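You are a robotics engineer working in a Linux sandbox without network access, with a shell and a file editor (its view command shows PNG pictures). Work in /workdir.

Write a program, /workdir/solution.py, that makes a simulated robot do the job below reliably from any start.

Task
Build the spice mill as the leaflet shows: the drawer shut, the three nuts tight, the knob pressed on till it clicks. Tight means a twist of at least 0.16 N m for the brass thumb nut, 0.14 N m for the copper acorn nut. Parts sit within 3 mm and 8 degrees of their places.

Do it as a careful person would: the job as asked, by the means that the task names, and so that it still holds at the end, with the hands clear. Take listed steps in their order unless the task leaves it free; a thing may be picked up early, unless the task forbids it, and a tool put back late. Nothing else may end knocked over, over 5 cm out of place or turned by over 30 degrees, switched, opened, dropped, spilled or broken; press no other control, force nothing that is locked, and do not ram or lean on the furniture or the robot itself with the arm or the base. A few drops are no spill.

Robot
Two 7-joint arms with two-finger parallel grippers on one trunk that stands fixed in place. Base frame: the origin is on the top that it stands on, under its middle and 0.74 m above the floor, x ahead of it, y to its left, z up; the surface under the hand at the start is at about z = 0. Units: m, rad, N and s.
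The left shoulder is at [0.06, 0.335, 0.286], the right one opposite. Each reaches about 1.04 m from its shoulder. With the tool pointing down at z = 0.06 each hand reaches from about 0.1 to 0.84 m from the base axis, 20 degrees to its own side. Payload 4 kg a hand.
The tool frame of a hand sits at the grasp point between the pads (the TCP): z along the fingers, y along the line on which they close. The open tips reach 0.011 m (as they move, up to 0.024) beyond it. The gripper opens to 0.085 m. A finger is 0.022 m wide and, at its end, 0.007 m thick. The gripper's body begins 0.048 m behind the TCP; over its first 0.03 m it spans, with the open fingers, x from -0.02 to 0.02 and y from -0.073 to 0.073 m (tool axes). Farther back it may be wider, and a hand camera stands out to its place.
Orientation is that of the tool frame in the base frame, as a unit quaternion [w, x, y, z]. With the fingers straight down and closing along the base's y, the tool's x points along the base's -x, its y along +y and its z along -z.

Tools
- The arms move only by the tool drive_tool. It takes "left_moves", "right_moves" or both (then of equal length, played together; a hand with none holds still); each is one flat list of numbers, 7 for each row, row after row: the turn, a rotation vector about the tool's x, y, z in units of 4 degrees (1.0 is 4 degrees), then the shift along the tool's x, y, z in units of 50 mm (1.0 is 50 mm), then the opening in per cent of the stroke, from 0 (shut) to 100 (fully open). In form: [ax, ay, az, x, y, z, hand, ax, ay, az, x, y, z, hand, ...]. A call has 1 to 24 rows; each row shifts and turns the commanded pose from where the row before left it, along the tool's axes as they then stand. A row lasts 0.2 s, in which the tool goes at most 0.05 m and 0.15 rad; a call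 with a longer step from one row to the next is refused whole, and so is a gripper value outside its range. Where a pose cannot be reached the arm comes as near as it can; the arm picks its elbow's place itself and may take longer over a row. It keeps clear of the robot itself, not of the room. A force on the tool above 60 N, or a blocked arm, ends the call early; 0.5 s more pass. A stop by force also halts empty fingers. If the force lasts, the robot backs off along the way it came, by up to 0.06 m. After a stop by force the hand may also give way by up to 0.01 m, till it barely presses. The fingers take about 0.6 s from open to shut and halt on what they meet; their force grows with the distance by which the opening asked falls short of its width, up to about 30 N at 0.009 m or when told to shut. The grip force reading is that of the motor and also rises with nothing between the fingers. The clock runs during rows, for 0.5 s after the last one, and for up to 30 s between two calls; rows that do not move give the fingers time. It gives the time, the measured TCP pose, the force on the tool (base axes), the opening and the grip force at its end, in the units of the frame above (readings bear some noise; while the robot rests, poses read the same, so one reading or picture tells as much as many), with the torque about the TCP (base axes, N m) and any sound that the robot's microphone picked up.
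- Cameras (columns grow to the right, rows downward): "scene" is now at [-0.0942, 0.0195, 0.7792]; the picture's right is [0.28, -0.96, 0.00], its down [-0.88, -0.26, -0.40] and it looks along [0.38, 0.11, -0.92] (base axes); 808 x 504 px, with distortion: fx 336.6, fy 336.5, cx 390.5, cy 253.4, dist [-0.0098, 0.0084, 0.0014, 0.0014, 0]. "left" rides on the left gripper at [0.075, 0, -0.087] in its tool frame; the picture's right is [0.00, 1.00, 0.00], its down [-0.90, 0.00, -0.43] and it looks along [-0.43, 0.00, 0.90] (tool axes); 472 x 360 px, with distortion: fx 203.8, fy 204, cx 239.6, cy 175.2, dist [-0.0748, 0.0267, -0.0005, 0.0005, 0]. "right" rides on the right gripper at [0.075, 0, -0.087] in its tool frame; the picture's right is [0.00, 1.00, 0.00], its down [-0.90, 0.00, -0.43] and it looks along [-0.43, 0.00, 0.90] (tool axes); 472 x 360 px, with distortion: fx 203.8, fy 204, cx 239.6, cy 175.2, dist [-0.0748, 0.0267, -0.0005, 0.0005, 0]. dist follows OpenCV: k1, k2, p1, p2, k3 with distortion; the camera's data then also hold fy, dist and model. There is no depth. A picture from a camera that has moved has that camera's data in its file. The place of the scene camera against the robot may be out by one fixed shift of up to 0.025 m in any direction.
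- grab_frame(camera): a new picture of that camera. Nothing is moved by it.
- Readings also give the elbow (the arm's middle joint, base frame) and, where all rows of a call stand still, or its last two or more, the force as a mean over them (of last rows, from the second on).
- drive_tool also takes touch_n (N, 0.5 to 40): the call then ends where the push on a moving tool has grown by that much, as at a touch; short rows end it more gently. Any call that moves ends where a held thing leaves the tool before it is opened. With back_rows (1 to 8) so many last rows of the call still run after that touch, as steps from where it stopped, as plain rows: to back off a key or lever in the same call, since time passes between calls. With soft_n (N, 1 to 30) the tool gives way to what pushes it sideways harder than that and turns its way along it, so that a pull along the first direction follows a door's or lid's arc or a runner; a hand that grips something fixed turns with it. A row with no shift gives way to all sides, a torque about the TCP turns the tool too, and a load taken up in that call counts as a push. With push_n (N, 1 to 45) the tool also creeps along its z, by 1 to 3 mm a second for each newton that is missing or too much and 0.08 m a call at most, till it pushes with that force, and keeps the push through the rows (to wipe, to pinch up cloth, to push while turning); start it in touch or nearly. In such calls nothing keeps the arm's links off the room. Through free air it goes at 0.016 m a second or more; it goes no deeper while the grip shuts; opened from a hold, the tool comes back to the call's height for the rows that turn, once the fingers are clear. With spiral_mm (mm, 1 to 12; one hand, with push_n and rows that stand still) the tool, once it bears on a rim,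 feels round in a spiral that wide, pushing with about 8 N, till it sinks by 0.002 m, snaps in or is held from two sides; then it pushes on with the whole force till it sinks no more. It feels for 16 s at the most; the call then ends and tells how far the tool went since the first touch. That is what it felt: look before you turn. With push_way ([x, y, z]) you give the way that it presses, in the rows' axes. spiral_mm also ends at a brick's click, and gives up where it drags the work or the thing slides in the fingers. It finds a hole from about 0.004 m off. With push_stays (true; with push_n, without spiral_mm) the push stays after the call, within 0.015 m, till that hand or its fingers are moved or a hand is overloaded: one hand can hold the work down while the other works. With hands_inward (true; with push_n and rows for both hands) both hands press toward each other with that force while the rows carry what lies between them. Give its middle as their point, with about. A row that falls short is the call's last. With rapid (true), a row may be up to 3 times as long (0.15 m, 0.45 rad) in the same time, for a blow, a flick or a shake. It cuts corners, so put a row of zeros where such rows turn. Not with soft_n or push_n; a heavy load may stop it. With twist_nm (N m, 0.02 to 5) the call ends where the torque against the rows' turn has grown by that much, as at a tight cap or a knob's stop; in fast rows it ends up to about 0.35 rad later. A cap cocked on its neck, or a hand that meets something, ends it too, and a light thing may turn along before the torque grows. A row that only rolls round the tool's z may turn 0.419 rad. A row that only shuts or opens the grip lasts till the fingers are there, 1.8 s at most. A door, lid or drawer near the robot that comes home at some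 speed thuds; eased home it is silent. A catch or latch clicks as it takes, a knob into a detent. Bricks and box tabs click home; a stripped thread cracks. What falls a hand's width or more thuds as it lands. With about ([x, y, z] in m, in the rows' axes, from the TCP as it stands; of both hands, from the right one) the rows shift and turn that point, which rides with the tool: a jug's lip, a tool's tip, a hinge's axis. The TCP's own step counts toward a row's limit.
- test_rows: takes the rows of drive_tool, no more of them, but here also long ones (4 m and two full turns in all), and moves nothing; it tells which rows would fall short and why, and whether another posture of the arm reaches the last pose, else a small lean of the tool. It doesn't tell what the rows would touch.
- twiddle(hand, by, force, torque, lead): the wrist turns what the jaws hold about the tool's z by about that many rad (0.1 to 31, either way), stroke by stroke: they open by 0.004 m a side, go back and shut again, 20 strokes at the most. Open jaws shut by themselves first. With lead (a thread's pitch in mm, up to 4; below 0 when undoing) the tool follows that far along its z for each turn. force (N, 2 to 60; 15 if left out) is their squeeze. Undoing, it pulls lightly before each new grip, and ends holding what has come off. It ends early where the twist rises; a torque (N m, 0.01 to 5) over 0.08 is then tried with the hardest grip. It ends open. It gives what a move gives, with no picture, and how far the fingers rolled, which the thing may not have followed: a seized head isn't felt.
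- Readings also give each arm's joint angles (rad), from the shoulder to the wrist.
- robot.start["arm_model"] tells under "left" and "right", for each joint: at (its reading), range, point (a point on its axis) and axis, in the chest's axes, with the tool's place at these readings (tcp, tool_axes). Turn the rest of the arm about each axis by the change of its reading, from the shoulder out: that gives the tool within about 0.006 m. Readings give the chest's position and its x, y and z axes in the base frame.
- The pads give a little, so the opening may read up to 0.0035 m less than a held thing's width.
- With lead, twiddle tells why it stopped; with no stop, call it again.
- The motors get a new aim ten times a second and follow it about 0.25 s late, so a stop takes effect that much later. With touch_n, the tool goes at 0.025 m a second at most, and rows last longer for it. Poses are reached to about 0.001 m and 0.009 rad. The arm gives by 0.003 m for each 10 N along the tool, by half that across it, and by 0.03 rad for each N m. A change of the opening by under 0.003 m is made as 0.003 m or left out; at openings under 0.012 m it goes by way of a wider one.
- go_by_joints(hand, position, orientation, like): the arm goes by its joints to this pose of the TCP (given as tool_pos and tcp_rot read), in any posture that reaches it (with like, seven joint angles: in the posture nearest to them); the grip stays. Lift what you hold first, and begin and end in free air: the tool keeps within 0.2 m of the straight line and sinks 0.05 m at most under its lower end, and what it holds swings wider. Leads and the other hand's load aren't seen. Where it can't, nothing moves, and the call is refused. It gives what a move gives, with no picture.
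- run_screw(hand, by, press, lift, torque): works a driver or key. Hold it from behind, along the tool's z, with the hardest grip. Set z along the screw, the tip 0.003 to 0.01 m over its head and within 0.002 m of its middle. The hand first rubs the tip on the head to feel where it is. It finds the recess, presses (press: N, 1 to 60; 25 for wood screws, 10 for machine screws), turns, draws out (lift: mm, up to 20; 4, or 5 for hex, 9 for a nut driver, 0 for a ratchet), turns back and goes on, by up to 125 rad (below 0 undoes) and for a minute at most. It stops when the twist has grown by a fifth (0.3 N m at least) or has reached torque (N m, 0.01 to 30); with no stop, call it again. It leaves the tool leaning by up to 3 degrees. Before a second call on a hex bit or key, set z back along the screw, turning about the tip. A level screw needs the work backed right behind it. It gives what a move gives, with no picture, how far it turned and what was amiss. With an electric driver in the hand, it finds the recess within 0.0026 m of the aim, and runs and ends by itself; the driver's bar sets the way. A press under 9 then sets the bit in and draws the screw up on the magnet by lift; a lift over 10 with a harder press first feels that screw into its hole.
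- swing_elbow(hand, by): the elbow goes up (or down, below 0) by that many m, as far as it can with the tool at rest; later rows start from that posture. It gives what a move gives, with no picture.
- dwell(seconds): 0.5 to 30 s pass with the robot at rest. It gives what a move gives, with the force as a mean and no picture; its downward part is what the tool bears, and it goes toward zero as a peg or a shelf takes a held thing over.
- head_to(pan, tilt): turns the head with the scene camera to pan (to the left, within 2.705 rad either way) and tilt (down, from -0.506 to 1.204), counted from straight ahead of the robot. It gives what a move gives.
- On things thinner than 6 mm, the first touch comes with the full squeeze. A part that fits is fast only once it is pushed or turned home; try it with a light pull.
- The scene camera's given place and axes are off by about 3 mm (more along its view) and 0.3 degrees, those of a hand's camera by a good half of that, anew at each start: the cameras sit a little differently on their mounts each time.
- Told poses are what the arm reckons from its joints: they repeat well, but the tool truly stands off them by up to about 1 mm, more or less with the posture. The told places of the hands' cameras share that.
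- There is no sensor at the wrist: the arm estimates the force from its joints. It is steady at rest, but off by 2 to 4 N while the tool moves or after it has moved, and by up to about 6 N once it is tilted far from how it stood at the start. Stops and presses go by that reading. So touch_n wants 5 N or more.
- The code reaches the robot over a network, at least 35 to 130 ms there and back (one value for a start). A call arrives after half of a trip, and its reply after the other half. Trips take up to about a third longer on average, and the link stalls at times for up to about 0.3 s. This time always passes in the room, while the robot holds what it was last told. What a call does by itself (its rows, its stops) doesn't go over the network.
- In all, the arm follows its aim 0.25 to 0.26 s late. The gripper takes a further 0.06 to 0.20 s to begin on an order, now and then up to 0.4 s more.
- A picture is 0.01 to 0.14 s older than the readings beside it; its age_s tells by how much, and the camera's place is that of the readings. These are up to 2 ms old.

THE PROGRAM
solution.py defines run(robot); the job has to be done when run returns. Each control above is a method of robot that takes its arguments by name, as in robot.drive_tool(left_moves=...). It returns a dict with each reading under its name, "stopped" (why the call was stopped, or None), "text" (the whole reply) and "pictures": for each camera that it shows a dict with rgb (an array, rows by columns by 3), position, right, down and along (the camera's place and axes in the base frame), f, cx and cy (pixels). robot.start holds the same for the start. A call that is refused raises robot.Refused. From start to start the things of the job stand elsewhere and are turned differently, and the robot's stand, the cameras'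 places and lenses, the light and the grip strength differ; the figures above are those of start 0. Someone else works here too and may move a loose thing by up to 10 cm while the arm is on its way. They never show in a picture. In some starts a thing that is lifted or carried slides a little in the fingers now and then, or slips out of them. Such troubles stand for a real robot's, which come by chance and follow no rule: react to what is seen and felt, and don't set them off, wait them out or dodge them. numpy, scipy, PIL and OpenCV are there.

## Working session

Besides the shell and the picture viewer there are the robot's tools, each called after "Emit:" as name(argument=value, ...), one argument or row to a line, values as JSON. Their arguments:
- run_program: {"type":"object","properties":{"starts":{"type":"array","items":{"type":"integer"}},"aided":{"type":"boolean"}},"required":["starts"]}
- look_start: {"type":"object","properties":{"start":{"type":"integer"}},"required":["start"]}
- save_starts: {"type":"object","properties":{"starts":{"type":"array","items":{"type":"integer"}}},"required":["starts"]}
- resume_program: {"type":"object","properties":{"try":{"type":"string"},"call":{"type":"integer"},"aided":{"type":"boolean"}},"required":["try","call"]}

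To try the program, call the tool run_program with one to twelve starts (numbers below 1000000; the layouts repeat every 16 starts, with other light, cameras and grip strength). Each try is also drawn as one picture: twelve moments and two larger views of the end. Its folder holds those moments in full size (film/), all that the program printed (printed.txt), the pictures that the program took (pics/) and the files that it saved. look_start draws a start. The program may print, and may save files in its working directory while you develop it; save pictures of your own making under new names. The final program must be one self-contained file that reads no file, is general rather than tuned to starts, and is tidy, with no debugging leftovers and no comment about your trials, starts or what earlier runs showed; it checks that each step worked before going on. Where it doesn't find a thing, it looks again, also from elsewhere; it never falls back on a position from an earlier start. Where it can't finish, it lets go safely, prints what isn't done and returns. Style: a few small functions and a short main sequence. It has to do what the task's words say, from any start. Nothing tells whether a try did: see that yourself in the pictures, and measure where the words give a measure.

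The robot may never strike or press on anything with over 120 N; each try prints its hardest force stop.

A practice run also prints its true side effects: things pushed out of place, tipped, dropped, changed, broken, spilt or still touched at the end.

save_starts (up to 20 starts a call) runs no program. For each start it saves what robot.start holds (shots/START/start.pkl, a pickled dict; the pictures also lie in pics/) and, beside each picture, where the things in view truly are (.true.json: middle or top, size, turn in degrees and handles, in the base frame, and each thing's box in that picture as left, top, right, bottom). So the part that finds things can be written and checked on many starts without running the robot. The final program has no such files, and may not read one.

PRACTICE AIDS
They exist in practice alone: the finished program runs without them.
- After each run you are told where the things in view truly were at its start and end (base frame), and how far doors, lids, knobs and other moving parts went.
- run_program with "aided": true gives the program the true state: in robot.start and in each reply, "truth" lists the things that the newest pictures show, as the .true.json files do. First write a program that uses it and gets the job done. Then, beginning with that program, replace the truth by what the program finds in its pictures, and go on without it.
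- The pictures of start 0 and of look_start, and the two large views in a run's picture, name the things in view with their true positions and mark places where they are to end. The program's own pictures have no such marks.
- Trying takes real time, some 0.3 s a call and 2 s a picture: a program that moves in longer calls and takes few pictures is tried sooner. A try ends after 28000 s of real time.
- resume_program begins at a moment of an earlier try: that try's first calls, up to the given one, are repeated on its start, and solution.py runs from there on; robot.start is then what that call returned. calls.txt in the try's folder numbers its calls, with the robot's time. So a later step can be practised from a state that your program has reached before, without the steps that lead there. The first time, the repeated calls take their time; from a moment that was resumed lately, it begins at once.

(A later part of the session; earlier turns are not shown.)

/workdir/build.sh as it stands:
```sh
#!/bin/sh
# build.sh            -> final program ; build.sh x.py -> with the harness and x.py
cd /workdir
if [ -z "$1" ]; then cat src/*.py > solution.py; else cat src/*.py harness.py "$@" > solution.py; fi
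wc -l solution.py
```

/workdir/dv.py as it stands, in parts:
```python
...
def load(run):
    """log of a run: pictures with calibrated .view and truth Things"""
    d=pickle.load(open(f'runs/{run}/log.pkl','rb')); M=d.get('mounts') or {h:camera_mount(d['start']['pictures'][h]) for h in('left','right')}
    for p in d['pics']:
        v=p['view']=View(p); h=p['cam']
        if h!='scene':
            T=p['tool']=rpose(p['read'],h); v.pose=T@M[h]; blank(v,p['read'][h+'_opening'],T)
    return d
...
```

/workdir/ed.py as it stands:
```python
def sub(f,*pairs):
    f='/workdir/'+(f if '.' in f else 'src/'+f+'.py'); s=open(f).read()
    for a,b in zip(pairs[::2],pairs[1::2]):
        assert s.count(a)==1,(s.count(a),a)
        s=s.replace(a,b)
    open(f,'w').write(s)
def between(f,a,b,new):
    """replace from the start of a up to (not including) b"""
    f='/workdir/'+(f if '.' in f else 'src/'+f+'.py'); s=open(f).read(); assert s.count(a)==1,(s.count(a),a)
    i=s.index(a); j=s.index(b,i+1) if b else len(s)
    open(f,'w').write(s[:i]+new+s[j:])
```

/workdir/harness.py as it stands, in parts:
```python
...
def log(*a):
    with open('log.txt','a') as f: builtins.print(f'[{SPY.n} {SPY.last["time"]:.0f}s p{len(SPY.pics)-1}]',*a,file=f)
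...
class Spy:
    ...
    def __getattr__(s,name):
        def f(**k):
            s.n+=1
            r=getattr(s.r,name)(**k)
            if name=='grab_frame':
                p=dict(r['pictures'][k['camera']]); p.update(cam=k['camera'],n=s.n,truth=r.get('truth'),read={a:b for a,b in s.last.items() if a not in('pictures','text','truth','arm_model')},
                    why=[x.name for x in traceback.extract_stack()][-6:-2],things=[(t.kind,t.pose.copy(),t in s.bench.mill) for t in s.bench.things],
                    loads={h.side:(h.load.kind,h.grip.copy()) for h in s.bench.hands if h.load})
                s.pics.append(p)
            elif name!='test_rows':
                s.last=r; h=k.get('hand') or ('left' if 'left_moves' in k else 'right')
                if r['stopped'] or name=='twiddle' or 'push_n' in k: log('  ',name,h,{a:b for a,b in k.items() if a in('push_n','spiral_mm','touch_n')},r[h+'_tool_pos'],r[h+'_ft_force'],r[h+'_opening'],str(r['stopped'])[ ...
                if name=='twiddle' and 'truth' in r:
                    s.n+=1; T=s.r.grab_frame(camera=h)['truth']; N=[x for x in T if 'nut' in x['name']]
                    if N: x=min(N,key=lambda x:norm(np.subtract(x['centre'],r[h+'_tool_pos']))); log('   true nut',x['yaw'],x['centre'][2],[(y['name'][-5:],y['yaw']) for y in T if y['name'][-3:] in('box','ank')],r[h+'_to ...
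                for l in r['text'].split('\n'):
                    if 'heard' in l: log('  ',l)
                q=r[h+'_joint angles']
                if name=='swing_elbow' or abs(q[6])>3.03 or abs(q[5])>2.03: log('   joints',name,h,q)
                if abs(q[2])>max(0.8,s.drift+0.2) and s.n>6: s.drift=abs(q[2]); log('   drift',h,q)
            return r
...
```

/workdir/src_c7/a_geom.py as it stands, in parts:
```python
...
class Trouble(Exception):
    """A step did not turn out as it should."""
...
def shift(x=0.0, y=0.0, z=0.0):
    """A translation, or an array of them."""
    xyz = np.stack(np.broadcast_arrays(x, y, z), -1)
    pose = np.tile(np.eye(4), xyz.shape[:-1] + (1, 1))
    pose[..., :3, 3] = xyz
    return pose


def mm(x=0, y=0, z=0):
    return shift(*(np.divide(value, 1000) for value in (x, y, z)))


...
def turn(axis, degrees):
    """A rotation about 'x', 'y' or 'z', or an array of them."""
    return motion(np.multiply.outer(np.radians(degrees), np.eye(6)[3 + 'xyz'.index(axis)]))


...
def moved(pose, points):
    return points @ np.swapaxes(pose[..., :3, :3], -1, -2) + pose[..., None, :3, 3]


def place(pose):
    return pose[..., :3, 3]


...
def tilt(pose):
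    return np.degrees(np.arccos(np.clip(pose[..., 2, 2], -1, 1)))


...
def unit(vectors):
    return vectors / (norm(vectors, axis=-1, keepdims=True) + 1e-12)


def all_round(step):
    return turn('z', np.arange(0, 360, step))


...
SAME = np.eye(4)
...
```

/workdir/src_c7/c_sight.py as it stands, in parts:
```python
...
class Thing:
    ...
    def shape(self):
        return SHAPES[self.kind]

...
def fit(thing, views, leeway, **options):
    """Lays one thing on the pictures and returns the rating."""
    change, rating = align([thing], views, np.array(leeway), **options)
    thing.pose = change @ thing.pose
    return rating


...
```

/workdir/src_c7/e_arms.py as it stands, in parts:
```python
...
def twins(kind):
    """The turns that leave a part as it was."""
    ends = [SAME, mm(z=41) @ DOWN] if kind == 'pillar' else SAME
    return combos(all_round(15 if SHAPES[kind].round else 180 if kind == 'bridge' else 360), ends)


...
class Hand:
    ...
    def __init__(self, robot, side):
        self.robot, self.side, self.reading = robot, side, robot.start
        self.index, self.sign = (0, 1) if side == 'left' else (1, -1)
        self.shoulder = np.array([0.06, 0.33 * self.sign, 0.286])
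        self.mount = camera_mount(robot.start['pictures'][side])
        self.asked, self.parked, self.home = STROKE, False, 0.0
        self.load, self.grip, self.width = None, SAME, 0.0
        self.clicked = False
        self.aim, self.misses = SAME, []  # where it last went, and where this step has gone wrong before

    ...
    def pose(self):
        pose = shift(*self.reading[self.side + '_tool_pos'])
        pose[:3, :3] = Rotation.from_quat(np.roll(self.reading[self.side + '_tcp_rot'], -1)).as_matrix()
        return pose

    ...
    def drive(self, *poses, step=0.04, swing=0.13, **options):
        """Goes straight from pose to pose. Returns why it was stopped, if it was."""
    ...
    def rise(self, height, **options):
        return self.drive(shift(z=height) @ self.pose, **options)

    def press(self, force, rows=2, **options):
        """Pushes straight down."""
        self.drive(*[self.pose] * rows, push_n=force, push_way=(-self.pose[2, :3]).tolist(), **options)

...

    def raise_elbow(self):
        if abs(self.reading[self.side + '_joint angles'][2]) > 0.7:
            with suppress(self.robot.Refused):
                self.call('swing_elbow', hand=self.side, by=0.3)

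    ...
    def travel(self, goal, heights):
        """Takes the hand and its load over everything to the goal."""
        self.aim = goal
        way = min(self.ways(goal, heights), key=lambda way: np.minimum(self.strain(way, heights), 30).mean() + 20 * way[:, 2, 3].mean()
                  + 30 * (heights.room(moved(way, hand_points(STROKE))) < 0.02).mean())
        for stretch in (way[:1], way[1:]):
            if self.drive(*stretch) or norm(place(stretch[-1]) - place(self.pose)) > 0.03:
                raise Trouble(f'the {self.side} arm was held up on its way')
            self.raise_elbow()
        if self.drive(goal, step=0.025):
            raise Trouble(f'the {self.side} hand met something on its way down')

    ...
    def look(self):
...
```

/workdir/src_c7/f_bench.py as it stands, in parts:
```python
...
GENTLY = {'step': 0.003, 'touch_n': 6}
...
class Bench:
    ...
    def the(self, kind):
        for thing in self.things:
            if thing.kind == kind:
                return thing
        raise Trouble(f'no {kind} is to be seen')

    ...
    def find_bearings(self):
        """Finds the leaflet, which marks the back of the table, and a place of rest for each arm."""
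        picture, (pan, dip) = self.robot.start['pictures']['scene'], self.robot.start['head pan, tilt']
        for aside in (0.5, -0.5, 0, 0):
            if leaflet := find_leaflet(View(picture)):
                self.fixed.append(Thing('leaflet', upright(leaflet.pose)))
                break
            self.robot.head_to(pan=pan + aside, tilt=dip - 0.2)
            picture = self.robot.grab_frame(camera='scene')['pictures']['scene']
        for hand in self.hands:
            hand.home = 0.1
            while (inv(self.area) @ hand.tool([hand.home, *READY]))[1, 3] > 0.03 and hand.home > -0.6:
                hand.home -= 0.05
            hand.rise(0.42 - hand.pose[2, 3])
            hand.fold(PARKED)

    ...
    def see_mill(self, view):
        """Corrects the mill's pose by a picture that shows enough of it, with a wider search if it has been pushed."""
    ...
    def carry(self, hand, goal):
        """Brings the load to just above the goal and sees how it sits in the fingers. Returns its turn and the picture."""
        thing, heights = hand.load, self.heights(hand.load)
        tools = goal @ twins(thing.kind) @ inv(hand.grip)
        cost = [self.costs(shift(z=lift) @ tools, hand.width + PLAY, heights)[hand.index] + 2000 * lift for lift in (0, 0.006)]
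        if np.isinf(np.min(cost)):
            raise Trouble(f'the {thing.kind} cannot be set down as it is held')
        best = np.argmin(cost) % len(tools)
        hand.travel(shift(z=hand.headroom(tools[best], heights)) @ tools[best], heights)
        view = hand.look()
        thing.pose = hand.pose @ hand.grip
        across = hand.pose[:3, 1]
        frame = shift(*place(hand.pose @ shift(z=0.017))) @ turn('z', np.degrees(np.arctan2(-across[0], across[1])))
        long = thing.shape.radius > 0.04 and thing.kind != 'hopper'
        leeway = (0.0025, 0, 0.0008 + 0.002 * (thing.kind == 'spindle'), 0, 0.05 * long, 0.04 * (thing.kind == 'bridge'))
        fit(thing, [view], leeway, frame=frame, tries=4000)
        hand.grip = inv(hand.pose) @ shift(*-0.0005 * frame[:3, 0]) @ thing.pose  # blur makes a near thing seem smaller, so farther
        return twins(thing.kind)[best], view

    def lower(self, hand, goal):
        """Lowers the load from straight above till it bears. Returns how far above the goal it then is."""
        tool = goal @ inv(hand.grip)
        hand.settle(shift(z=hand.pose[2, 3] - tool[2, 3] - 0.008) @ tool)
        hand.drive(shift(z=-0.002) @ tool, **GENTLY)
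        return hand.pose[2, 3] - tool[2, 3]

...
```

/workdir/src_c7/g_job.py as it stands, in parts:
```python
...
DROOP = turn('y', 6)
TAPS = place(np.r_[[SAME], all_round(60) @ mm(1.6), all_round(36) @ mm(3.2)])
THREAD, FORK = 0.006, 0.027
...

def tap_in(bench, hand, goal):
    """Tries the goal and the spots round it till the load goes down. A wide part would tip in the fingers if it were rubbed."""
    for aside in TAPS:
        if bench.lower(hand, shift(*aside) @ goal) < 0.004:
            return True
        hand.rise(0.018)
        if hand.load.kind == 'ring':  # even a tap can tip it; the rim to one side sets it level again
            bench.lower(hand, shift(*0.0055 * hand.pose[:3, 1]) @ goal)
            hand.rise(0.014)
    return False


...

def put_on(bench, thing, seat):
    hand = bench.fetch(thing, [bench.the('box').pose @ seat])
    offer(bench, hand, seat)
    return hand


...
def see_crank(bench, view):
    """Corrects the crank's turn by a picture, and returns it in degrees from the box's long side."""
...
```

```bash
cd /workdir && python - <<'EOF'
from ed import *
between('g_job','def tap_in(','def put_on(','''def aim(bench, hand, seat, base):
    """Brings the load over its seat on the base. Returns the pose in which, by the pictures, it will sit."""
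    twin, view = bench.carry(hand, base.pose @ seat)
    bench.see_mill(view)
    if base.kind == 'crank':
        see_crank(bench, view)
    if hand.load.kind == 'ring':  # it has little play, and over the spindle's top it is still far from its hole
        hand.drive(shift(z=0.026) @ base.pose @ seat @ twin @ inv(hand.grip), step=0.005, touch_n=8)
        bench.see_mill(bench.see_load(hand))
    return base.pose @ seat @ twin


def tap_in(bench, hand, seat, base):
    """Tries the seat and spots round it till the load goes down. If a tap tips the load, the gap is on its low side."""
    aside = np.zeros(2)
    for spot in TAPS:
        if bench.lower(hand, shift(*aside) @ aim(bench, hand, seat, base)) < 0.004:
            return True
        hand.rise(0.018)
        bench.see_load(hand)
        aside = aside + 0.0014 * unit(hand.load.pose[:2, 2]) if tilt(hand.load.pose) > 3 else spot
    return False


def rub_in(bench, hand, seat, base):
    """Lowers the load, and feels round for the seat if it stands on a rim."""
    goal = aim(bench, hand, seat, base)
    if bench.lower(hand, goal) > 0.0035:
        hand.press(8, spiral_mm=4)
        hand.rise(min(goal[2, 3] - (hand.pose @ hand.grip)[2, 3] - 0.002, 0), **GENTLY)
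    return (hand.pose @ hand.grip)[2, 3] - goal[2, 3] < 0.004


def offer(bench, hand, seat, base='box'):
    """Sets the load on its seat. A wide part would tip in the fingers if it were rubbed."""
    kind, base = hand.load.kind, bench.the(base)
    if not (tap_in if kind in ('ring', 'hopper', 'bridge') else rub_in)(bench, hand, seat, base):
        raise Trouble(f'the {kind} did not go on')
    bench.offered = [Thing(kind, base.pose @ seat)]


''')
sub('g_job',"TAPS = place(np.r_[[SAME], all_round(60) @ mm(1.6), all_round(36) @ mm(3.2)])","TAPS = place(np.r_[turn('z', [0, 120, 240, 60, 180, 300]) @ mm(1.5), all_round(60) @ mm(2.8)])[:, :2]")
between('f_bench','        view = hand.look()\n        thing.pose = hand.pose @ hand.grip','    def lower(','''        return twins(thing.kind)[best], self.see_load(hand)

    def see_load(self, hand):
        """Sees how the load sits in the fingers. Returns the picture."""
        thing, view, across = hand.load, hand.look(), hand.pose[:3, 1]
        thing.pose = hand.pose @ hand.grip
        frame = shift(*place(hand.pose @ shift(z=0.017))) @ turn('z', np.degrees(np.arctan2(-across[0], across[1])))
        tipping = 0.2 if thing.kind == 'ring' else 0.05 * (thing.shape.radius > 0.04 and thing.kind != 'hopper')
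        leeway = (0.0025, 0, 0.0008 + 0.002 * (thing.kind in ('spindle', 'ring')), 0, tipping, 0.04 * (thing.kind == 'bridge'))
        fit(thing, [view], leeway, frame=frame, tries=4000)
        hand.grip = inv(hand.pose) @ shift(*-0.0005 * frame[:3, 0]) @ thing.pose  # blur makes a near thing seem smaller, so farther
        return view

''')
sub('f_bench','''"""Brings the load to just above the goal and sees how it sits in the fingers. Returns its turn and the picture."""''','''"""Brings the load to just above the goal. Returns how it is turned there, and a picture."""''')
EOF
cat mock.py; grep -B12 -A3 "lower left 39.7" runs/028_start32/log.txt | cut -c1-150 | tail -8;  grep -B6 -A3 "lower left 12.1" runs/032_start51/log.txt | cut -c1-150 | tail -9
```

```text
import dv
from dv import *
import traceback
HH={}
class Mock:
    class Refused(Exception): pass
    def __init__(s,n):
        s.start=pickle.load(open(f'shots/{n}/start.pkl','rb')); s.T={h:rpose(s.start,h) for h in('left','right')}; HH.update({h:Hand(s,h) for h in('left','right')}); s.w={'left':.0853,'right':.0853}; s.width=0; s.t=0
        T={}
        for m in(n,n+16):
          for c in('scene','left','right'):
            for t in json.load(open(f'shots/{m}/pics/000_{c}.true.json'))['things']:
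                if not any(k[0]==t['name'] and norm(np.subtract(k[1],t['centre']))<.02 for k in T): T[t['name'],tuple(t['centre'])]=t
        s.things=[tthing(t) for t in T.values()]
        for r in SURV:
            if int(r[9:])==n: s.things=[Thing(*a) for a in pickle.load(open(f'runs/{r}/T.pkl','rb'))]
        for t in s.things:
            if t.shape.round: t.pose=rolled_level(t.pose)
    def rep(s,stopped=None):
        d=dict(stopped=stopped,text='heard: snap' if getattr(s,'pn',0)==22 else '',time=s.t)
        for h,T in s.T.items(): d[h+'_tool_pos']=place(T); d[h+'_tcp_rot']=np.roll(Rotation.from_matrix(T[:3,:3]).as_quat(),1); d[h+'_opening']=s.w[h]; d[h+'_ft_force']=[0,0,0]; d[h+'_joint angles']=[0]*6+[HH[h].sign*HH[h].joints(T)[5]]
        return d
    def drive_tool(s,**k):
        s.pn=k.get('push_n')
        for h in s.T:
            for r in np.reshape(k.get(h+'_moves',[]),(-1,7)):
                s.T[h]=s.T[h]@motion(np.r_[r[3:6]*.05,np.radians(r[:3]*4)]); s.t+=.2
                if r[6]>0: s.w[h]=r[6]*.000853
                elif s.w[h]>s.width+.005: s.w[h]=s.width
                if k.get('push_n')==4: s.T[h][2,3]-=.0004
        s.t+=.6; return s.rep(k.get("twist_nm"))
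    def go_by_joints(s,hand,position,orientation,like):
        s.T[hand]=rpose({'a_tool_pos':position,'a_tcp_rot':orientation},'a'); s.t+=6; return s.rep()
    def twiddle(s,hand,**k): s.w[hand]=.03; s.t+=50; return {**s.rep('rose to the torque'),'fingers rolled':30}
dv.align=lambda *a,**k:(SAME,.4)
dv.see_drawer=lambda *a:0; Thing.shown=lambda *a:999
Hand.look=lambda s:None
dv.find_leaflet=lambda v:[t for t in R.things if t.kind=='leaflet'][0]
def survey(b,*a):
    if not b.loose and not b.mill: b.loose=[t for t in R.things if t.kind!='leaflet']
Bench.inspect=lambda *a:0; Bench.survey=survey; dv.STEPS[1]=('s',survey); dv.find_front=lambda *a:0; Hand.clicked=0
_pick=Bench.pick
def pick(b,t,c,tools):
    R.width=grips(t.kind).widths[c.argmin()%c.shape[1]]; h=_pick(b,t,c,tools); print(f"{t.kind[:4]}:{h.side[0]}{c.min():.0f}"+(f"/{180-tilt(h.pose):.0f}°" if tilt(h.pose)<179 else ''),end=' ',flush=True); return h
Bench.pick=pick
_lg=Bench.let_go
def lg(b,h,*a): R.width=0; return _lg(b,h,*a)
Bench.let_go=lg
_holds=Bench.holds; LAST=[]
def holds(b,k,p,h):
    r=_holds(b,k,p,h); LAST.append((k,p,r[0])); return r
Bench.holds=holds
def attempt(b,name,step,*a):
    try: LAST.clear(); step(b,*a); return True
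    except Trouble as e:
        print('!!',name,e); k=LAST[-1][0]; L=[l for l in LAST if l[0]==k]; G=grips(k).poses; sl=np.round(np.degrees(np.arctan2(-G[:,0,2],-G[:,2,2]))).astype(int)
        for l in L[:3]: print('    ',place(l[1]).round(3),round(float(tilt(l[1]))),[sorted(set(sl[np.isfinite(c)].tolist())) for c in l[2]])
        raise SystemError
dv.attempt=attempt
for n in map(int,sys.argv[1:] if __name__=="__main__" else []):
    R=Mock(n); t0=time.time(); print(n,len(R.things),end=': ')
    try: run(R)
    except SystemError: pass
    except Exception: print(traceback.format_exc()[-500:]); break
    print(f'sim {R.t:.0f} cpu {time.time()-t0:.0f}',flush=True)
[671 1333s p105]   pick bridge right cost 2.5 tilt 15 w 0.0205 [0.296  0.0162 0.0615]
[675 1338s p106]    carry bridge 0.27 moved [-1.2  0.7 -0.3] 1.7 
[675 1338s p106]   see_mill 0.42 
[678 1342s p106]    drive_tool right {'touch_n': 6} [0.4925, -0.079, 0.1762] [-0.1, 0.1, -0.8] 0.0205 stopped in row 8 (right hand): the force on the 
[678 1342s p106]   lower left 39.7 tilt 17
[684 1348s p106]    drive_tool right {'touch_n': 6} [0.4952, -0.0789, 0.1772] [1.6, 0.3, 1.5] 0.0205 stopped in row 4 (right hand): the force on the t
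[684 1348s p106]   lower left 40.7 tilt 17
[689 1352s p106]    drive_tool right {'touch_n': 6} [0.4943, -0.0775, 0.1763] [0.4, 1.0, -2.7] 0.0205 stopped in row 5 (right hand): the force on the 
[674 1170s p97]    drift right [-0.016, 0.499, -1.272, 2.014, 0.815, 0.922, 1.866]
[676 1173s p97]    joints swing_elbow right [0.319, 0.281, -0.761, 2.03, 0.489, 0.728, 2.286]
[678 1173s p98]    carry bridge 0.26 moved [-0.9 -0.5  0.4] 0.5 err [-0.4  0.4  0.1] yaw -0.6 tilt 0.3/179
[678 1173s p98]   see_mill 0.40 err [-0.2 -0.5 -0.5] yaw -0.1
[681 1179s p98]    drive_tool right {'touch_n': 6} [0.3213, -0.0223, 0.1513] [-1.6, -3.5, -2.7] 0.0203 stopped in row 17 (right hand): the force on th
[681 1179s p98]   lower left 12.1 tilt 15
[686 1185s p98]   lower left -0.4 tilt 15
[690 1190s p99]   see_mill 0.40 err [-0.8 -0.2 -0.3] yaw 0.3
[690 1190s p99]    fit_part bridge 0.33 moved [ 0.6 -0.5  0.3] 0.0 err [-1.2 -0.7  0.4] yaw 180.3 tilt 0.0/180
```

```bash
cd /workdir && python - <<'EOF'
from ed import *
sub('e_arms',"""        self.clicked = False
""","""        self.clicked, self.by_wall = False, False
""","""    def raise_elbow(self):
        if abs(self.reading[self.side + '_joint angles'][2]) > 0.7:
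""","""    def raise_elbow(self):
        \"\"\"The elbow sags sideways as the tool turns; beside the wall there is little room for that.\"\"\"
        if abs(self.reading[self.side + '_joint angles'][2]) > (0.2 if self.by_wall else 0.7):
""","""        for stretch in (way[:1], way[1:]):
""","""        for stretch in np.split(way, range(1, len(way), 5 if self.by_wall else 24)):
""")
sub('f_bench',"""            hand.home = 0.1
""","""            hand.home, hand.by_wall = 0.1, moved(inv(self.area), hand.shoulder)[0, 1] > -0.25
""")
EOF
grep -h "swing_elbow" runs/032_start47/log.txt | cut -c1-120 | head -12; grep -c swing_elbow runs/032_start*/calls.txt; grep -B1 swing_elbow runs/032_start47/calls.txt | head -9; python mock.py 15 4 | cut -c1-330
```

```text
[248 436s p32]    joints swing_elbow right [0.339, 0.604, -0.161, 1.976, -1.037, 1.016, 1.56]
[303 543s p41]    joints swing_elbow left [0.379, 0.164, -0.703, 2.056, 0.131, 0.963, -0.101]
[307 566s p42]    joints swing_elbow left [0.382, 0.168, -0.703, 2.058, 0.134, 0.958, -0.106]
[309 572s p42]    joints swing_elbow left [1.302, 0.642, -0.377, 1.758, 0.482, 0.962, 0.679]
[345 639s p47]    joints swing_elbow right [0.405, 1.038, -0.08, 1.45, -1.049, 1.676, 2.328]
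[361 666s p49]    joints swing_elbow right [0.628, 0.267, 0.518, 1.421, -0.133, 1.489, 0.145]
[400 743s p56]    joints swing_elbow left [0.384, 0.162, -0.705, 2.054, 0.12, 0.965, -0.105]
[404 764s p57]    joints swing_elbow left [0.393, 0.161, -0.707, 2.035, 0.122, 0.993, -0.113]
[442 838s p62]    joints swing_elbow right [0.337, 1.049, -0.274, 1.513, -1.016, 1.536, 2.377]
[458 864s p64]    joints swing_elbow right [0.808, 0.297, 0.773, 1.424, -0.197, 1.504, 0.209]
[657 1227s p94]    joints swing_elbow right [1.031, 0.419, -0.351, 1.702, 0.461, 0.963, 1.803]
[856 1562s p126]    joints swing_elbow right [0.911, 0.592, -0.321, 1.595, 0.211, 0.993, 1.518]
runs/032_start34/calls.txt:36
runs/032_start35/calls.txt:35
runs/032_start36/calls.txt:2
runs/032_start37/calls.txt:41
runs/032_start40/calls.txt:3
runs/032_start41/calls.txt:27
runs/032_start42/calls.txt:35
runs/032_start44/calls.txt:40
runs/032_start46/calls.txt:41
runs/032_start47/calls.txt:53
runs/032_start51/calls.txt:34
runs/032_start56/calls.txt:3
247 433.6 s drive_tool
248 435.9 s swing_elbow
--
302 542.2 s drive_tool
303 543.1 s swing_elbow
--
306 565.5 s drive_tool
307 566.4 s swing_elbow
308 570.6 s drive_tool
15 15: cran:l0 box:r0 draw:l2 spin:r10/54° ring:l7/30° hopp:l5/15° pill:r4/15° pill:l3 brid:r3/15° thum:r2 thum:l2 cran:l1 acor:l3 knob:l7/15° knob:r0 sim 1511 cpu 27
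4 15: spin:r5/21° acor:r0 box:l0 draw:r1 spin:l8/37° ring:r7/30° hopp:l3 pill:r4/15° pill:r4/15° brid:r3/15° thum:l2 thum:r2 cran:l1 acor:l3 knob:l0 sim 1508 cpu 28
```

```bash
cd /workdir && python - <<'EOF'
from ed import *
sub('harness.py',"""                if name=='swing_elbow' or abs(q[6])""","""                if s.bench and len(s.bench.fixed)>1:
                    room=0.21-moved(inv(s.bench.area),np.array(r[h+'_elbow']))[0,1]
                    if room<0.105: log('   WALL',name,h,round(room,3),q,r[h+'_tool_pos'])
                if name=='swing_elbow' or abs(q[6])""")
EOF
echo "STEPS=STEPS[:10]" > x2.py; ./build.sh x2.py
```

```text
1627 solution.py
```

Emit:
run_program(
  starts=[47,36,56,27,46,34,42,31,43,40],
  aided=true,
)

```text
start 47: the program ran to its end; ended at 800 s after 547 calls; force stops 0; side effects: none; picture: runs/033_start47/film.png
truly, at the start (base frame, m): wooden mill box middle [0.618, -0.014, 0.064], turned -174.0 degrees; small wooden drawer middle [0.725, 0.139, 0.02], turned -87.0 degrees; steel burr spindle middle [0.197, -0.087, 0.01], turned 47.0 degrees; iron burr ring middle [0.691, 0.271, 0.011], turned 65.0 degrees; brass hopper middle [0.836, 0.198, 0.019], turned -69.0 degrees; brass bridge bar middle [0.315, -0.003, 0.022], turned -168.0 degrees; copper pillar middle [0.514, -0.103, 0.02], turned -135.0 degrees; steel crank middle [0.415, 0.098, 0.012], turned 99.0 degrees; brass thumb nut middle [0.466, -0.084, 0.008], turned -41.0 degrees; brass thumb nut middle [0.619, 0.111, 0.008], turned 106.0 degrees; copper acorn nut middle [0.474, 0.045, 0.012], turned -144.0 degrees; black crank knob middle [0.329, -0.227, 0.016], turned -102.0 degrees; leaflet middle [0.596, -0.28, 0.133], turned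 -173.0 degrees; wooden parts board middle [0.313, -0.052, 0.011], turned -168.0 degrees
truly, at the end (base frame, m): wooden mill box middle [0.319, 0.121, 0.064], turned -165.0 degrees; small wooden drawer middle [0.315, 0.137, 0.028], turned -165.0 degrees; steel burr spindle middle [0.319, 0.12, 0.102], turned -140.0 degrees; iron burr ring middle [0.319, 0.12, 0.071], turned -18.0 degrees; brass hopper middle [0.317, 0.121, 0.094], turned -47.0 degrees; brass bridge bar middle [0.318, 0.12, 0.117], turned -165.0 degrees; copper pillar middle [0.271, 0.108, 0.092], turned -140.0 degrees; steel crank middle [0.499, 0.156, 0.012], turned 142.0 degrees; brass thumb nut middle [0.466, -0.084, 0.008], turned -41.0 degrees; brass thumb nut middle [0.619, 0.111, 0.008], turned 106.0 degrees; copper acorn nut middle [0.474, 0.045, 0.012], turned -144.0 degrees; black crank knob middle [0.329, -0.227, 0.016], turned -102.0 degrees

start 36: the program ran to its end; ended at 722 s after 428 calls; force stops 0; side effects: none; picture: runs/033_start36/film.png
truly, at the start (base frame, m): wooden mill box middle [0.213, -0.017, 0.064], turned -168.0 degrees; small wooden drawer middle [0.371, 0.27, 0.02], turned -76.0 degrees; steel burr spindle middle [0.297, 0.019, 0.047], turned -127.0 degrees; iron burr ring middle [0.167, 0.311, 0.011], turned 100.0 degrees; brass hopper middle [0.394, 0.437, 0.019], turned -4.0 degrees; brass bridge bar middle [0.36, -0.202, 0.022], turned -92.0 degrees; copper pillar middle [0.474, 0.183, 0.02], turned -101.0 degrees; copper pillar middle [0.247, 0.117, 0.02], turned 68.0 degrees; steel crank middle [0.489, -0.01, 0.012], turned 41.0 degrees; brass thumb nut middle [0.263, -0.289, 0.008], turned 109.0 degrees; brass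 thumb nut middle [0.348, 0.139, 0.008], turned -51.0 degrees; copper acorn nut middle [0.384, 0.024, 0.012], turned -102.0 degrees; black crank knob middle [0.189, -0.21, 0.016], turned -10.0 degrees; leaflet middle [0.662, 0.064, 0.133], turned -97.0 degrees; wooden parts board middle [0.408, -0.216, 0.011], turned -92.0 degrees
truly, at the end (base frame, m): wooden mill box middle [0.321, 0.0, 0.064], turned 135.0 degrees; small wooden drawer middle [0.334, 0.012, 0.028], turned 135.0 degrees; steel burr spindle middle [0.321, 0.0, 0.102], turned 101.0 degrees; iron burr ring middle [0.321, 0.0, 0.071], turned -120.0 degrees; brass hopper middle [0.321, 0.001, 0.094], turned -75.0 degrees; brass bridge bar middle [0.321, 0.0, 0.117], turned -45.0 degrees; copper pillar middle [0.287, 0.035, 0.092], turned -134.0 degrees; copper pillar middle [0.355, -0.036, 0.092], turned 135.0 degrees; steel crank middle [0.489, -0.01, 0.012], turned 41.0 degrees; brass thumb nut middle [0.263, -0.289, 0.008], turned 109.0 degrees; brass thumb nut middle [0.348, 0.139, 0.008], turned -51.0 degrees; copper acorn nut middle [0.433, 0.02, 0.012], turned -118.0 degrees; black crank knob middle [0.189, -0.21, 0.016], turned -10.0 degrees

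start 56: the program ran to its end; ended at 1160 s after 631 calls; force stops 0; side effects: none; picture: runs/033_start56/film.png
truly, at the start (base frame, m): wooden mill box middle [0.193, 0.281, 0.064], turned -172.0 degrees; small wooden drawer middle [0.253, 0.461, 0.02], turned 135.0 degrees; steel burr spindle middle [0.218, 0.141, 0.01], turned 34.0 degrees; iron burr ring middle [0.403, 0.481, 0.011], turned -63.0 degrees; brass hopper middle [0.212, 0.668, 0.019], turned -60.0 degrees; brass bridge bar middle [0.337, 0.041, 0.022], turned -84.0 degrees; copper pillar middle [0.359, 0.566, 0.02], turned -166.0 degrees; copper pillar middle [0.422, 0.235, 0.02], turned -144.0 degrees; steel crank middle [0.247, 0.165, 0.012], turned 142.0 degrees; brass thumb nut middle [0.34, 0.268, 0.008], turned 174.0 degrees; brass thumb nut middle [0.388, 0.306, 0.008], turned 133.0 degrees; copper acorn nut middle [0.187, 0.012, 0.012], turned -75.0 degrees; black crank knob middle [0.083, 0.181, 0.016], turned -41.0 degrees; wooden parts board middle [0.386, 0.034, 0.011], turned -84.0 degrees; leaflet middle [0.589, 0.33, 0.133], turned -82.0 degrees
truly, at the end (base frame, m): wooden mill box middle [0.46, -0.119, 0.064], turned 15.0 degrees; small wooden drawer middle [0.465, -0.136, 0.028], turned 15.0 degrees; steel burr spindle middle [0.459, -0.119, 0.102], turned -154.0 degrees; iron burr ring middle [0.459, -0.118, 0.071], turned 106.0 degrees; brass hopper middle [0.459, -0.118, 0.094], turned -175.0 degrees; brass bridge bar middle [0.459, -0.119, 0.117], turned -165.0 degrees; copper pillar middle [0.411, -0.132, 0.092], turned -71.0 degrees; copper pillar middle [0.509, -0.105, 0.092], turned 179.0 degrees; steel crank middle [0.247, 0.165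, 0.012], turned 142.0 degrees; brass thumb nut middle [0.34, 0.268, 0.008], turned 174.0 degrees; brass thumb nut middle [0.388, 0.306, 0.008], turned 133.0 degrees; copper acorn nut middle [0.187, 0.012, 0.012], turned -75.0 degrees; black crank knob middle [0.083, 0.181, 0.016], turned -41.0 degrees
[129] drawer in and shut: the drawer is no longer where it was
[307] spindle in: the spindle is no longer where it was

start 27: the program ran to its end; ended at 563 s after 362 calls; force stops 0; side effects: none; picture: runs/033_start27/film.png
truly, at the start (base frame, m): wooden mill box middle [0.487, -0.007, 0.064], turned 171.0 degrees; small wooden drawer middle [0.269, -0.109, 0.02], turned 162.0 degrees; steel burr spindle middle [0.653, -0.07, 0.01], turned 94.0 degrees; iron burr ring middle [0.157, 0.086, 0.011], turned -26.0 degrees; brass hopper middle [0.39, 0.222, 0.019], turned 1.0 degrees; brass bridge bar middle [0.63, 0.188, 0.022], turned -11.0 degrees; copper pillar middle [0.411, 0.138, 0.02], turned 99.0 degrees; copper pillar middle [0.25, 0.16, 0.02], turned 75.0 degrees; steel crank middle [0.342, 0.116, 0.012], turned 152.0 degrees; brass thumb nut middle [0.911, 0.04, 0.008], turned 92.0 degrees; brass thumb nut middle [0.759, -0.097, 0.008], turned 60.0 degrees; copper acorn nut middle [0.659, 0.09, 0.012], turned 104.0 degrees; black crank knob middle [0.678, -0.005, 0.016], turned -163.0 degrees; leaflet middle [0.38, 0.4, 0.133], turned 10.0 degrees; wooden parts board middle [0.651, 0.233, 0.011], turned -11.0 degrees
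truly, at the end (base frame, m): wooden mill box middle [0.486, -0.022, 0.064], turned 172.0 degrees; small wooden drawer middle [0.488, -0.004, 0.028], turned 172.0 degrees; steel burr spindle middle [0.486, -0.022, 0.102], turned 117.0 degrees; iron burr ring middle [0.486, -0.023, 0.071], turned 47.0 degrees; brass hopper middle [0.486, -0.023, 0.094], turned -32.0 degrees; brass bridge bar middle [0.485, -0.022, 0.117], turned -8.0 degrees; copper pillar middle [0.535, -0.029, 0.092], turned 35.0 degrees; copper pillar middle [0.436, -0.016, 0.092], turned -9.0 degrees; steel crank middle [0.342, 0.116, 0.012], turned 152.0 degrees; brass thumb nut middle [0.911, 0.04, 0.008], turned 92.0 degrees; brass thumb nut middle [0.759, -0.097, 0.008], turned 60.0 degrees; copper acorn nut middle [0.659, 0.09, 0.012], turned 104.0 degrees; black crank knob middle [0.678, -0.005, 0.016], turned -163.0 degrees

start 46: the program ran to its end; ended at 955 s after 534 calls; force stops 0; side effects: none; picture: runs/033_start46/film.png
truly, at the start (base frame, m): wooden mill box middle [0.298, -0.014, 0.064], turned -104.0 degrees; small wooden drawer middle [0.144, -0.06, 0.02], turned -116.0 degrees; steel burr spindle middle [0.374, -0.014, 0.049], turned -171.0 degrees; iron burr ring middle [0.358, 0.344, 0.011], turned 30.0 degrees; brass hopper middle [0.14, 0.125, 0.019], turned -82.0 degrees; brass bridge bar middle [0.178, -0.264, 0.022], turned -100.0 degrees; copper pillar middle [0.373, 0.144, 0.02], turned 150.0 degrees; copper pillar middle [0.32, -0.135, 0.02], turned 106.0 degrees; steel crank middle [0.239, -0.143, 0.012], turned -75.0 degrees; brass thumb nut middle [0.406, -0.352, 0.008], turned -137.0 degrees; brass thumb nut middle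 [0.281, 0.092, 0.008], turned -153.0 degrees; copper acorn nut middle [0.309, -0.408, 0.012], turned 167.0 degrees; black crank knob middle [0.503, -0.324, 0.016], turned -18.0 degrees; leaflet middle [0.605, -0.08, 0.133], turned -101.0 degrees; wooden parts board middle [0.223, -0.285, 0.011], turned -100.0 degrees
truly, at the end (base frame, m): wooden mill box middle [0.407, -0.021, 0.064], turned -105.0 degrees; small wooden drawer middle [0.39, -0.017, 0.028], turned -105.0 degrees; steel burr spindle middle [0.407, -0.022, 0.102], turned 4.0 degrees; iron burr ring middle [0.407, -0.021, 0.071], turned -62.0 degrees; brass hopper middle [0.407, -0.02, 0.094], turned -116.0 degrees; brass bridge bar middle [0.407, -0.022, 0.117], turned -105.0 degrees; copper pillar middle [0.394, -0.07, 0.092], turned 166.0 degrees; copper pillar middle [0.42, 0.027, 0.092], turned -154.0 degrees; steel crank middle [0.239, -0.143, 0.012], turned -75.0 degrees; brass thumb nut middle [0.406, -0.352, 0.008], turned -137.0 degrees; brass thumb nut middle [0.281, 0.092, 0.008], turned -153.0 degrees; copper acorn nut middle [0.309, -0.408, 0.012], turned 167.0 degrees; black crank knob middle [0.503, -0.324, 0.016], turned -18.0 degrees
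[330] hopper on: no hopper is to be seen

start 34: the program ran to its end; ended at 649 s after 394 calls; force stops 0; side effects: none; picture: runs/033_start34/film.png
truly, at the start (base frame, m): wooden mill box middle [0.446, 0.103, 0.064], turned -94.0 degrees; small wooden drawer middle [0.386, 0.381, 0.02], turned 112.0 degrees; steel burr spindle middle [0.169, 0.135, 0.01], turned 23.0 degrees; iron burr ring middle [0.199, 0.265, 0.011], turned -99.0 degrees; brass hopper middle [0.22, 0.441, 0.019], turned -170.0 degrees; brass bridge bar middle [0.319, -0.087, 0.022], turned -95.0 degrees; copper pillar middle [0.232, 0.194, 0.02], turned 163.0 degrees; copper pillar middle [0.192, 0.136, 0.02], turned 149.0 degrees; steel crank middle [0.351, -0.24, 0.012], turned 55.0 degrees; brass thumb nut middle [0.274, -0.005, 0.008], turned -79.0 degrees; brass thumb nut middle [0.146, -0.164, 0.008], turned -64.0 degrees; copper acorn nut middle [0.188, -0.057, 0.012], turned -136.0 degrees; black crank knob middle [0.231, -0.233, 0.016], turned -148.0 degrees; wooden parts board middle [0.366, -0.104, 0.011], turned -95.0 degrees; leaflet middle [0.627, 0.101, 0.133], turned -95.0 degrees
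truly, at the end (base frame, m): wooden mill box middle [0.442, 0.059, 0.064], turned -105.0 degrees; small wooden drawer middle [0.425, 0.064, 0.028], turned -105.0 degrees; steel burr spindle middle [0.443, 0.059, 0.102], turned -111.0 degrees; iron burr ring middle [0.443, 0.058, 0.071], turned 28.0 degrees; brass hopper middle [0.443, 0.059, 0.094], turned 88.0 degrees; brass bridge bar middle [0.443, 0.058, 0.117], turned -105.0 degrees; copper pillar middle [0.429, 0.011, 0.092], turned -13.0 degrees; copper pillar middle [0.455, 0.107, 0.092], turned 168.0 degrees; steel crank middle [0.351, -0.24, 0.012], turned 55.0 degrees; brass thumb nut middle [0.274, -0.005, 0.008], turned -79.0 degrees; brass thumb nut middle [0.146, -0.164, 0.008], turned -64.0 degrees; copper acorn nut middle [0.188, -0.057, 0.012], turned -136.0 degrees; black crank knob middle [0.231, -0.233, 0.016], turned -148.0 degrees

start 42: the program ran to its end; ended at 556 s after 330 calls; force stops 0; side effects: none; picture: runs/033_start42/film.png
truly, at the start (base frame, m): wooden mill box middle [0.328, -0.093, 0.064], turned -175.0 degrees; small wooden drawer middle [0.146, -0.105, 0.02], turned -94.0 degrees; steel burr spindle middle [0.505, -0.503, 0.01], turned -141.0 degrees; iron burr ring middle [0.369, 0.202, 0.011], turned -170.0 degrees; brass hopper middle [0.383, 0.062, 0.019], turned -126.0 degrees; brass bridge bar middle [0.386, -0.338, 0.022], turned -82.0 degrees; copper pillar middle [0.464, -0.055, 0.02], turned -176.0 degrees; copper pillar middle [0.202, 0.095, 0.02], turned -53.0 degrees; steel crank middle [0.487, -0.119, 0.012], turned 160.0 degrees; brass thumb nut middle [0.287, -0.208, 0.008], turned -37.0 degrees; brass thumb nut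 middle [0.218, -0.5, 0.008], turned 165.0 degrees; copper acorn nut middle [0.474, -0.203, 0.012], turned 60.0 degrees; black crank knob middle [0.222, -0.295, 0.016], turned 36.0 degrees; wooden parts board middle [0.436, -0.343, 0.011], turned -81.0 degrees; leaflet middle [0.65, -0.042, 0.133], turned -88.0 degrees
truly, at the end (base frame, m): wooden mill box middle [0.328, -0.094, 0.064], turned -175.0 degrees; small wooden drawer middle [0.326, -0.076, 0.028], turned -175.0 degrees; steel burr spindle middle [0.328, -0.094, 0.102], turned 88.0 degrees; iron burr ring middle [0.328, -0.095, 0.071], turned -167.0 degrees; brass hopper middle [0.328, -0.095, 0.094], turned -79.0 degrees; brass bridge bar middle [0.327, -0.094, 0.117], turned 5.0 degrees; copper pillar middle [0.378, -0.089, 0.092], turned -23.0 degrees; copper pillar middle [0.278, -0.098, 0.092], turned -131.0 degrees; steel crank middle [0.487, -0.119, 0.012], turned 160.0 degrees; brass thumb nut middle [0.287, -0.208, 0.008], turned -37.0 degrees; brass thumb nut middle [0.218, -0.5, 0.008], turned 165.0 degrees; copper acorn nut middle [0.474, -0.203, 0.012], turned 60.0 degrees; black crank knob middle [0.222, -0.295, 0.016], turned 36.0 degrees

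start 31: the program ran to its end; ended at 931 s after 625 calls; force stops 0; side effects: none; picture: runs/033_start31/film.png
truly, at the start (base frame, m): wooden mill box middle [0.618, -0.014, 0.064], turned -174.0 degrees; small wooden drawer middle [0.725, 0.139, 0.02], turned -87.0 degrees; steel burr spindle middle [0.197, -0.087, 0.01], turned 47.0 degrees; iron burr ring middle [0.691, 0.271, 0.011], turned 65.0 degrees; brass hopper middle [0.836, 0.198, 0.019], turned -69.0 degrees; brass bridge bar middle [0.315, -0.003, 0.022], turned -168.0 degrees; copper pillar middle [0.719, -0.001, 0.02], turned 89.0 degrees; copper pillar middle [0.514, -0.103, 0.02], turned -135.0 degrees; steel crank middle [0.415, 0.098, 0.012], turned 99.0 degrees; brass thumb nut middle [0.466, -0.084, 0.008], turned -41.0 degrees; brass thumb nut middle [0.619, 0.111, 0.008], turned 106.0 degrees; copper acorn nut middle [0.474, 0.045, 0.012], turned -144.0 degrees; black crank knob middle [0.329, -0.227, 0.016], turned -102.0 degrees; leaflet middle [0.596, -0.28, 0.133], turned -173.0 degrees; wooden parts board middle [0.313, -0.052, 0.011], turned -168.0 degrees
truly, at the end (base frame, m): wooden mill box middle [0.317, 0.133, 0.064], turned -161.0 degrees; small wooden drawer middle [0.312, 0.15, 0.028], turned -161.0 degrees; steel burr spindle middle [0.318, 0.132, 0.102], turned 45.0 degrees; iron burr ring middle [0.318, 0.133, 0.071], turned 171.0 degrees; brass hopper middle [0.318, 0.133, 0.094], turned -86.0 degrees; brass bridge bar middle [0.317, 0.132, 0.117], turned -161.0 degrees; copper pillar middle [0.271, 0.116, 0.092], turned 106.0 degrees; steel crank middle [0.482, 0.122, 0.012], turned 95.0 degrees; brass thumb nut middle [0.466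, -0.084, 0.008], turned -41.0 degrees; brass thumb nut middle [0.619, 0.111, 0.008], turned 106.0 degrees; copper acorn nut middle [0.474, 0.045, 0.012], turned -144.0 degrees; black crank knob middle [0.329, -0.227, 0.016], turned -102.0 degrees
[120] box stood ready: the crank is no longer where it was

start 43: the program ran to its end; ended at 1019 s after 688 calls; force stops 0; side effects: none; picture: runs/033_start43/film.png
truly, at the start (base frame, m): wooden mill box middle [0.487, -0.007, 0.064], turned 171.0 degrees; small wooden drawer middle [0.269, -0.109, 0.02], turned 162.0 degrees; steel burr spindle middle [0.653, -0.07, 0.01], turned 94.0 degrees; iron burr ring middle [0.157, 0.086, 0.011], turned -26.0 degrees; brass hopper middle [0.39, 0.222, 0.019], turned 1.0 degrees; brass bridge bar middle [0.63, 0.188, 0.022], turned -11.0 degrees; copper pillar middle [0.411, 0.138, 0.02], turned 99.0 degrees; copper pillar middle [0.25, 0.16, 0.02], turned 75.0 degrees; steel crank middle [0.342, 0.116, 0.012], turned 152.0 degrees; brass thumb nut middle [0.911, 0.04, 0.008], turned 92.0 degrees; brass thumb nut middle [0.759, -0.097, 0.008], turned 60.0 degrees; copper acorn nut middle [0.659, 0.09, 0.012], turned 104.0 degrees; black crank knob middle [0.678, -0.005, 0.016], turned -163.0 degrees; leaflet middle [0.38, 0.4, 0.133], turned 10.0 degrees; wooden parts board middle [0.651, 0.233, 0.011], turned -11.0 degrees
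truly, at the end (base frame, m): wooden mill box middle [0.465, -0.126, 0.064], turned 170.0 degrees; small wooden drawer middle [0.469, -0.109, 0.028], turned 170.0 degrees; steel burr spindle middle [0.465, -0.126, 0.102], turned 97.0 degrees; iron burr ring middle [0.465, -0.127, 0.071], turned -120.0 degrees; brass hopper middle [0.465, -0.128, 0.094], turned -66.0 degrees; brass bridge bar middle [0.464, -0.127, 0.117], turned -10.0 degrees; copper pillar middle [0.514, -0.136, 0.092], turned 20.0 degrees; copper pillar middle [0.416, -0.118, 0.092], turned -8.0 degrees; steel crank middle [0.342, 0.116, 0.012], turned 152.0 degrees; brass thumb nut middle [0.911, 0.04, 0.008], turned 92.0 degrees; brass thumb nut middle [0.759, -0.097, 0.008], turned 60.0 degrees; copper acorn nut middle [0.659, 0.09, 0.012], turned 104.0 degrees; black crank knob middle [0.678, -0.005, 0.016], turned -163.0 degrees
[168] drawer in and shut: the mill is no longer where it was
[307] drawer in and shut: the drawer slipped out of the fingers

start 40: the program ran to its end; ended at 1774 s after 923 calls; force stops 0; side effects: none; picture: runs/033_start40/film.png
truly, at the start (base frame, m): wooden mill box middle [0.193, 0.281, 0.064], turned -172.0 degrees; small wooden drawer middle [0.253, 0.461, 0.02], turned 135.0 degrees; steel burr spindle middle [0.218, 0.141, 0.01], turned 34.0 degrees; iron burr ring middle [0.403, 0.481, 0.011], turned -63.0 degrees; brass hopper middle [0.212, 0.668, 0.019], turned -60.0 degrees; brass bridge bar middle [0.337, 0.041, 0.022], turned -84.0 degrees; copper pillar middle [0.359, 0.566, 0.02], turned -166.0 degrees; copper pillar middle [0.422, 0.235, 0.02], turned -144.0 degrees; steel crank middle [0.247, 0.165,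 0.012], turned 142.0 degrees; brass thumb nut middle [0.34, 0.268, 0.008], turned 174.0 degrees; brass thumb nut middle [0.388, 0.306, 0.008], turned 133.0 degrees; copper acorn nut middle [0.187, 0.012, 0.012], turned -75.0 degrees; black crank knob middle [0.083, 0.181, 0.016], turned -41.0 degrees; wooden parts board middle [0.386, 0.034, 0.011], turned -84.0 degrees; leaflet middle [0.589, 0.33, 0.133], turned -82.0 degrees
truly, at the end (base frame, m): wooden mill box middle [0.464, -0.12, 0.064], turned 20.0 degrees; small wooden drawer middle [0.47, -0.137, 0.028], turned 20.0 degrees; steel burr spindle middle [0.463, -0.12, 0.102], turned -149.0 degrees; iron burr ring middle [0.463, -0.12, 0.071], turned -115.0 degrees; brass hopper middle [0.463, -0.12, 0.094], turned -168.0 degrees; brass bridge bar middle [0.309, -0.043, 0.01], turned -44.0 degrees; copper pillar middle [0.416, -0.137, 0.092], turned -70.0 degrees; copper pillar middle [0.51, -0.103, 0.092], turned -177.0 degrees; steel crank middle [0.247, 0.165, 0.012], turned 142.0 degrees; brass thumb nut middle [0.382, 0.207, 0.008], turned -142.0 degrees; brass thumb nut middle [0.388, 0.306, 0.008], turned 133.0 degrees; copper acorn nut middle [0.187, 0.012, 0.012], turned -75.0 degrees; black crank knob middle [0.083, 0.181, 0.016], turned -41.0 degrees
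[196] drawer in and shut: the drawer did not go in
[526] bridge on: the bridge cannot be gripped where it lies
[569] bridge on: the bridge cannot be gripped where it lies
[612] bridge on: the bridge cannot be gripped where it lies
[687] bridge on: the bridge cannot be gripped where it lies
[763] bridge on: the bridge cannot be gripped where it lies
[839] bridge on: the bridge cannot be gripped where it lies
[914] bridge on: the bridge cannot be gripped where it lies
[914] Not done: bridge on
```

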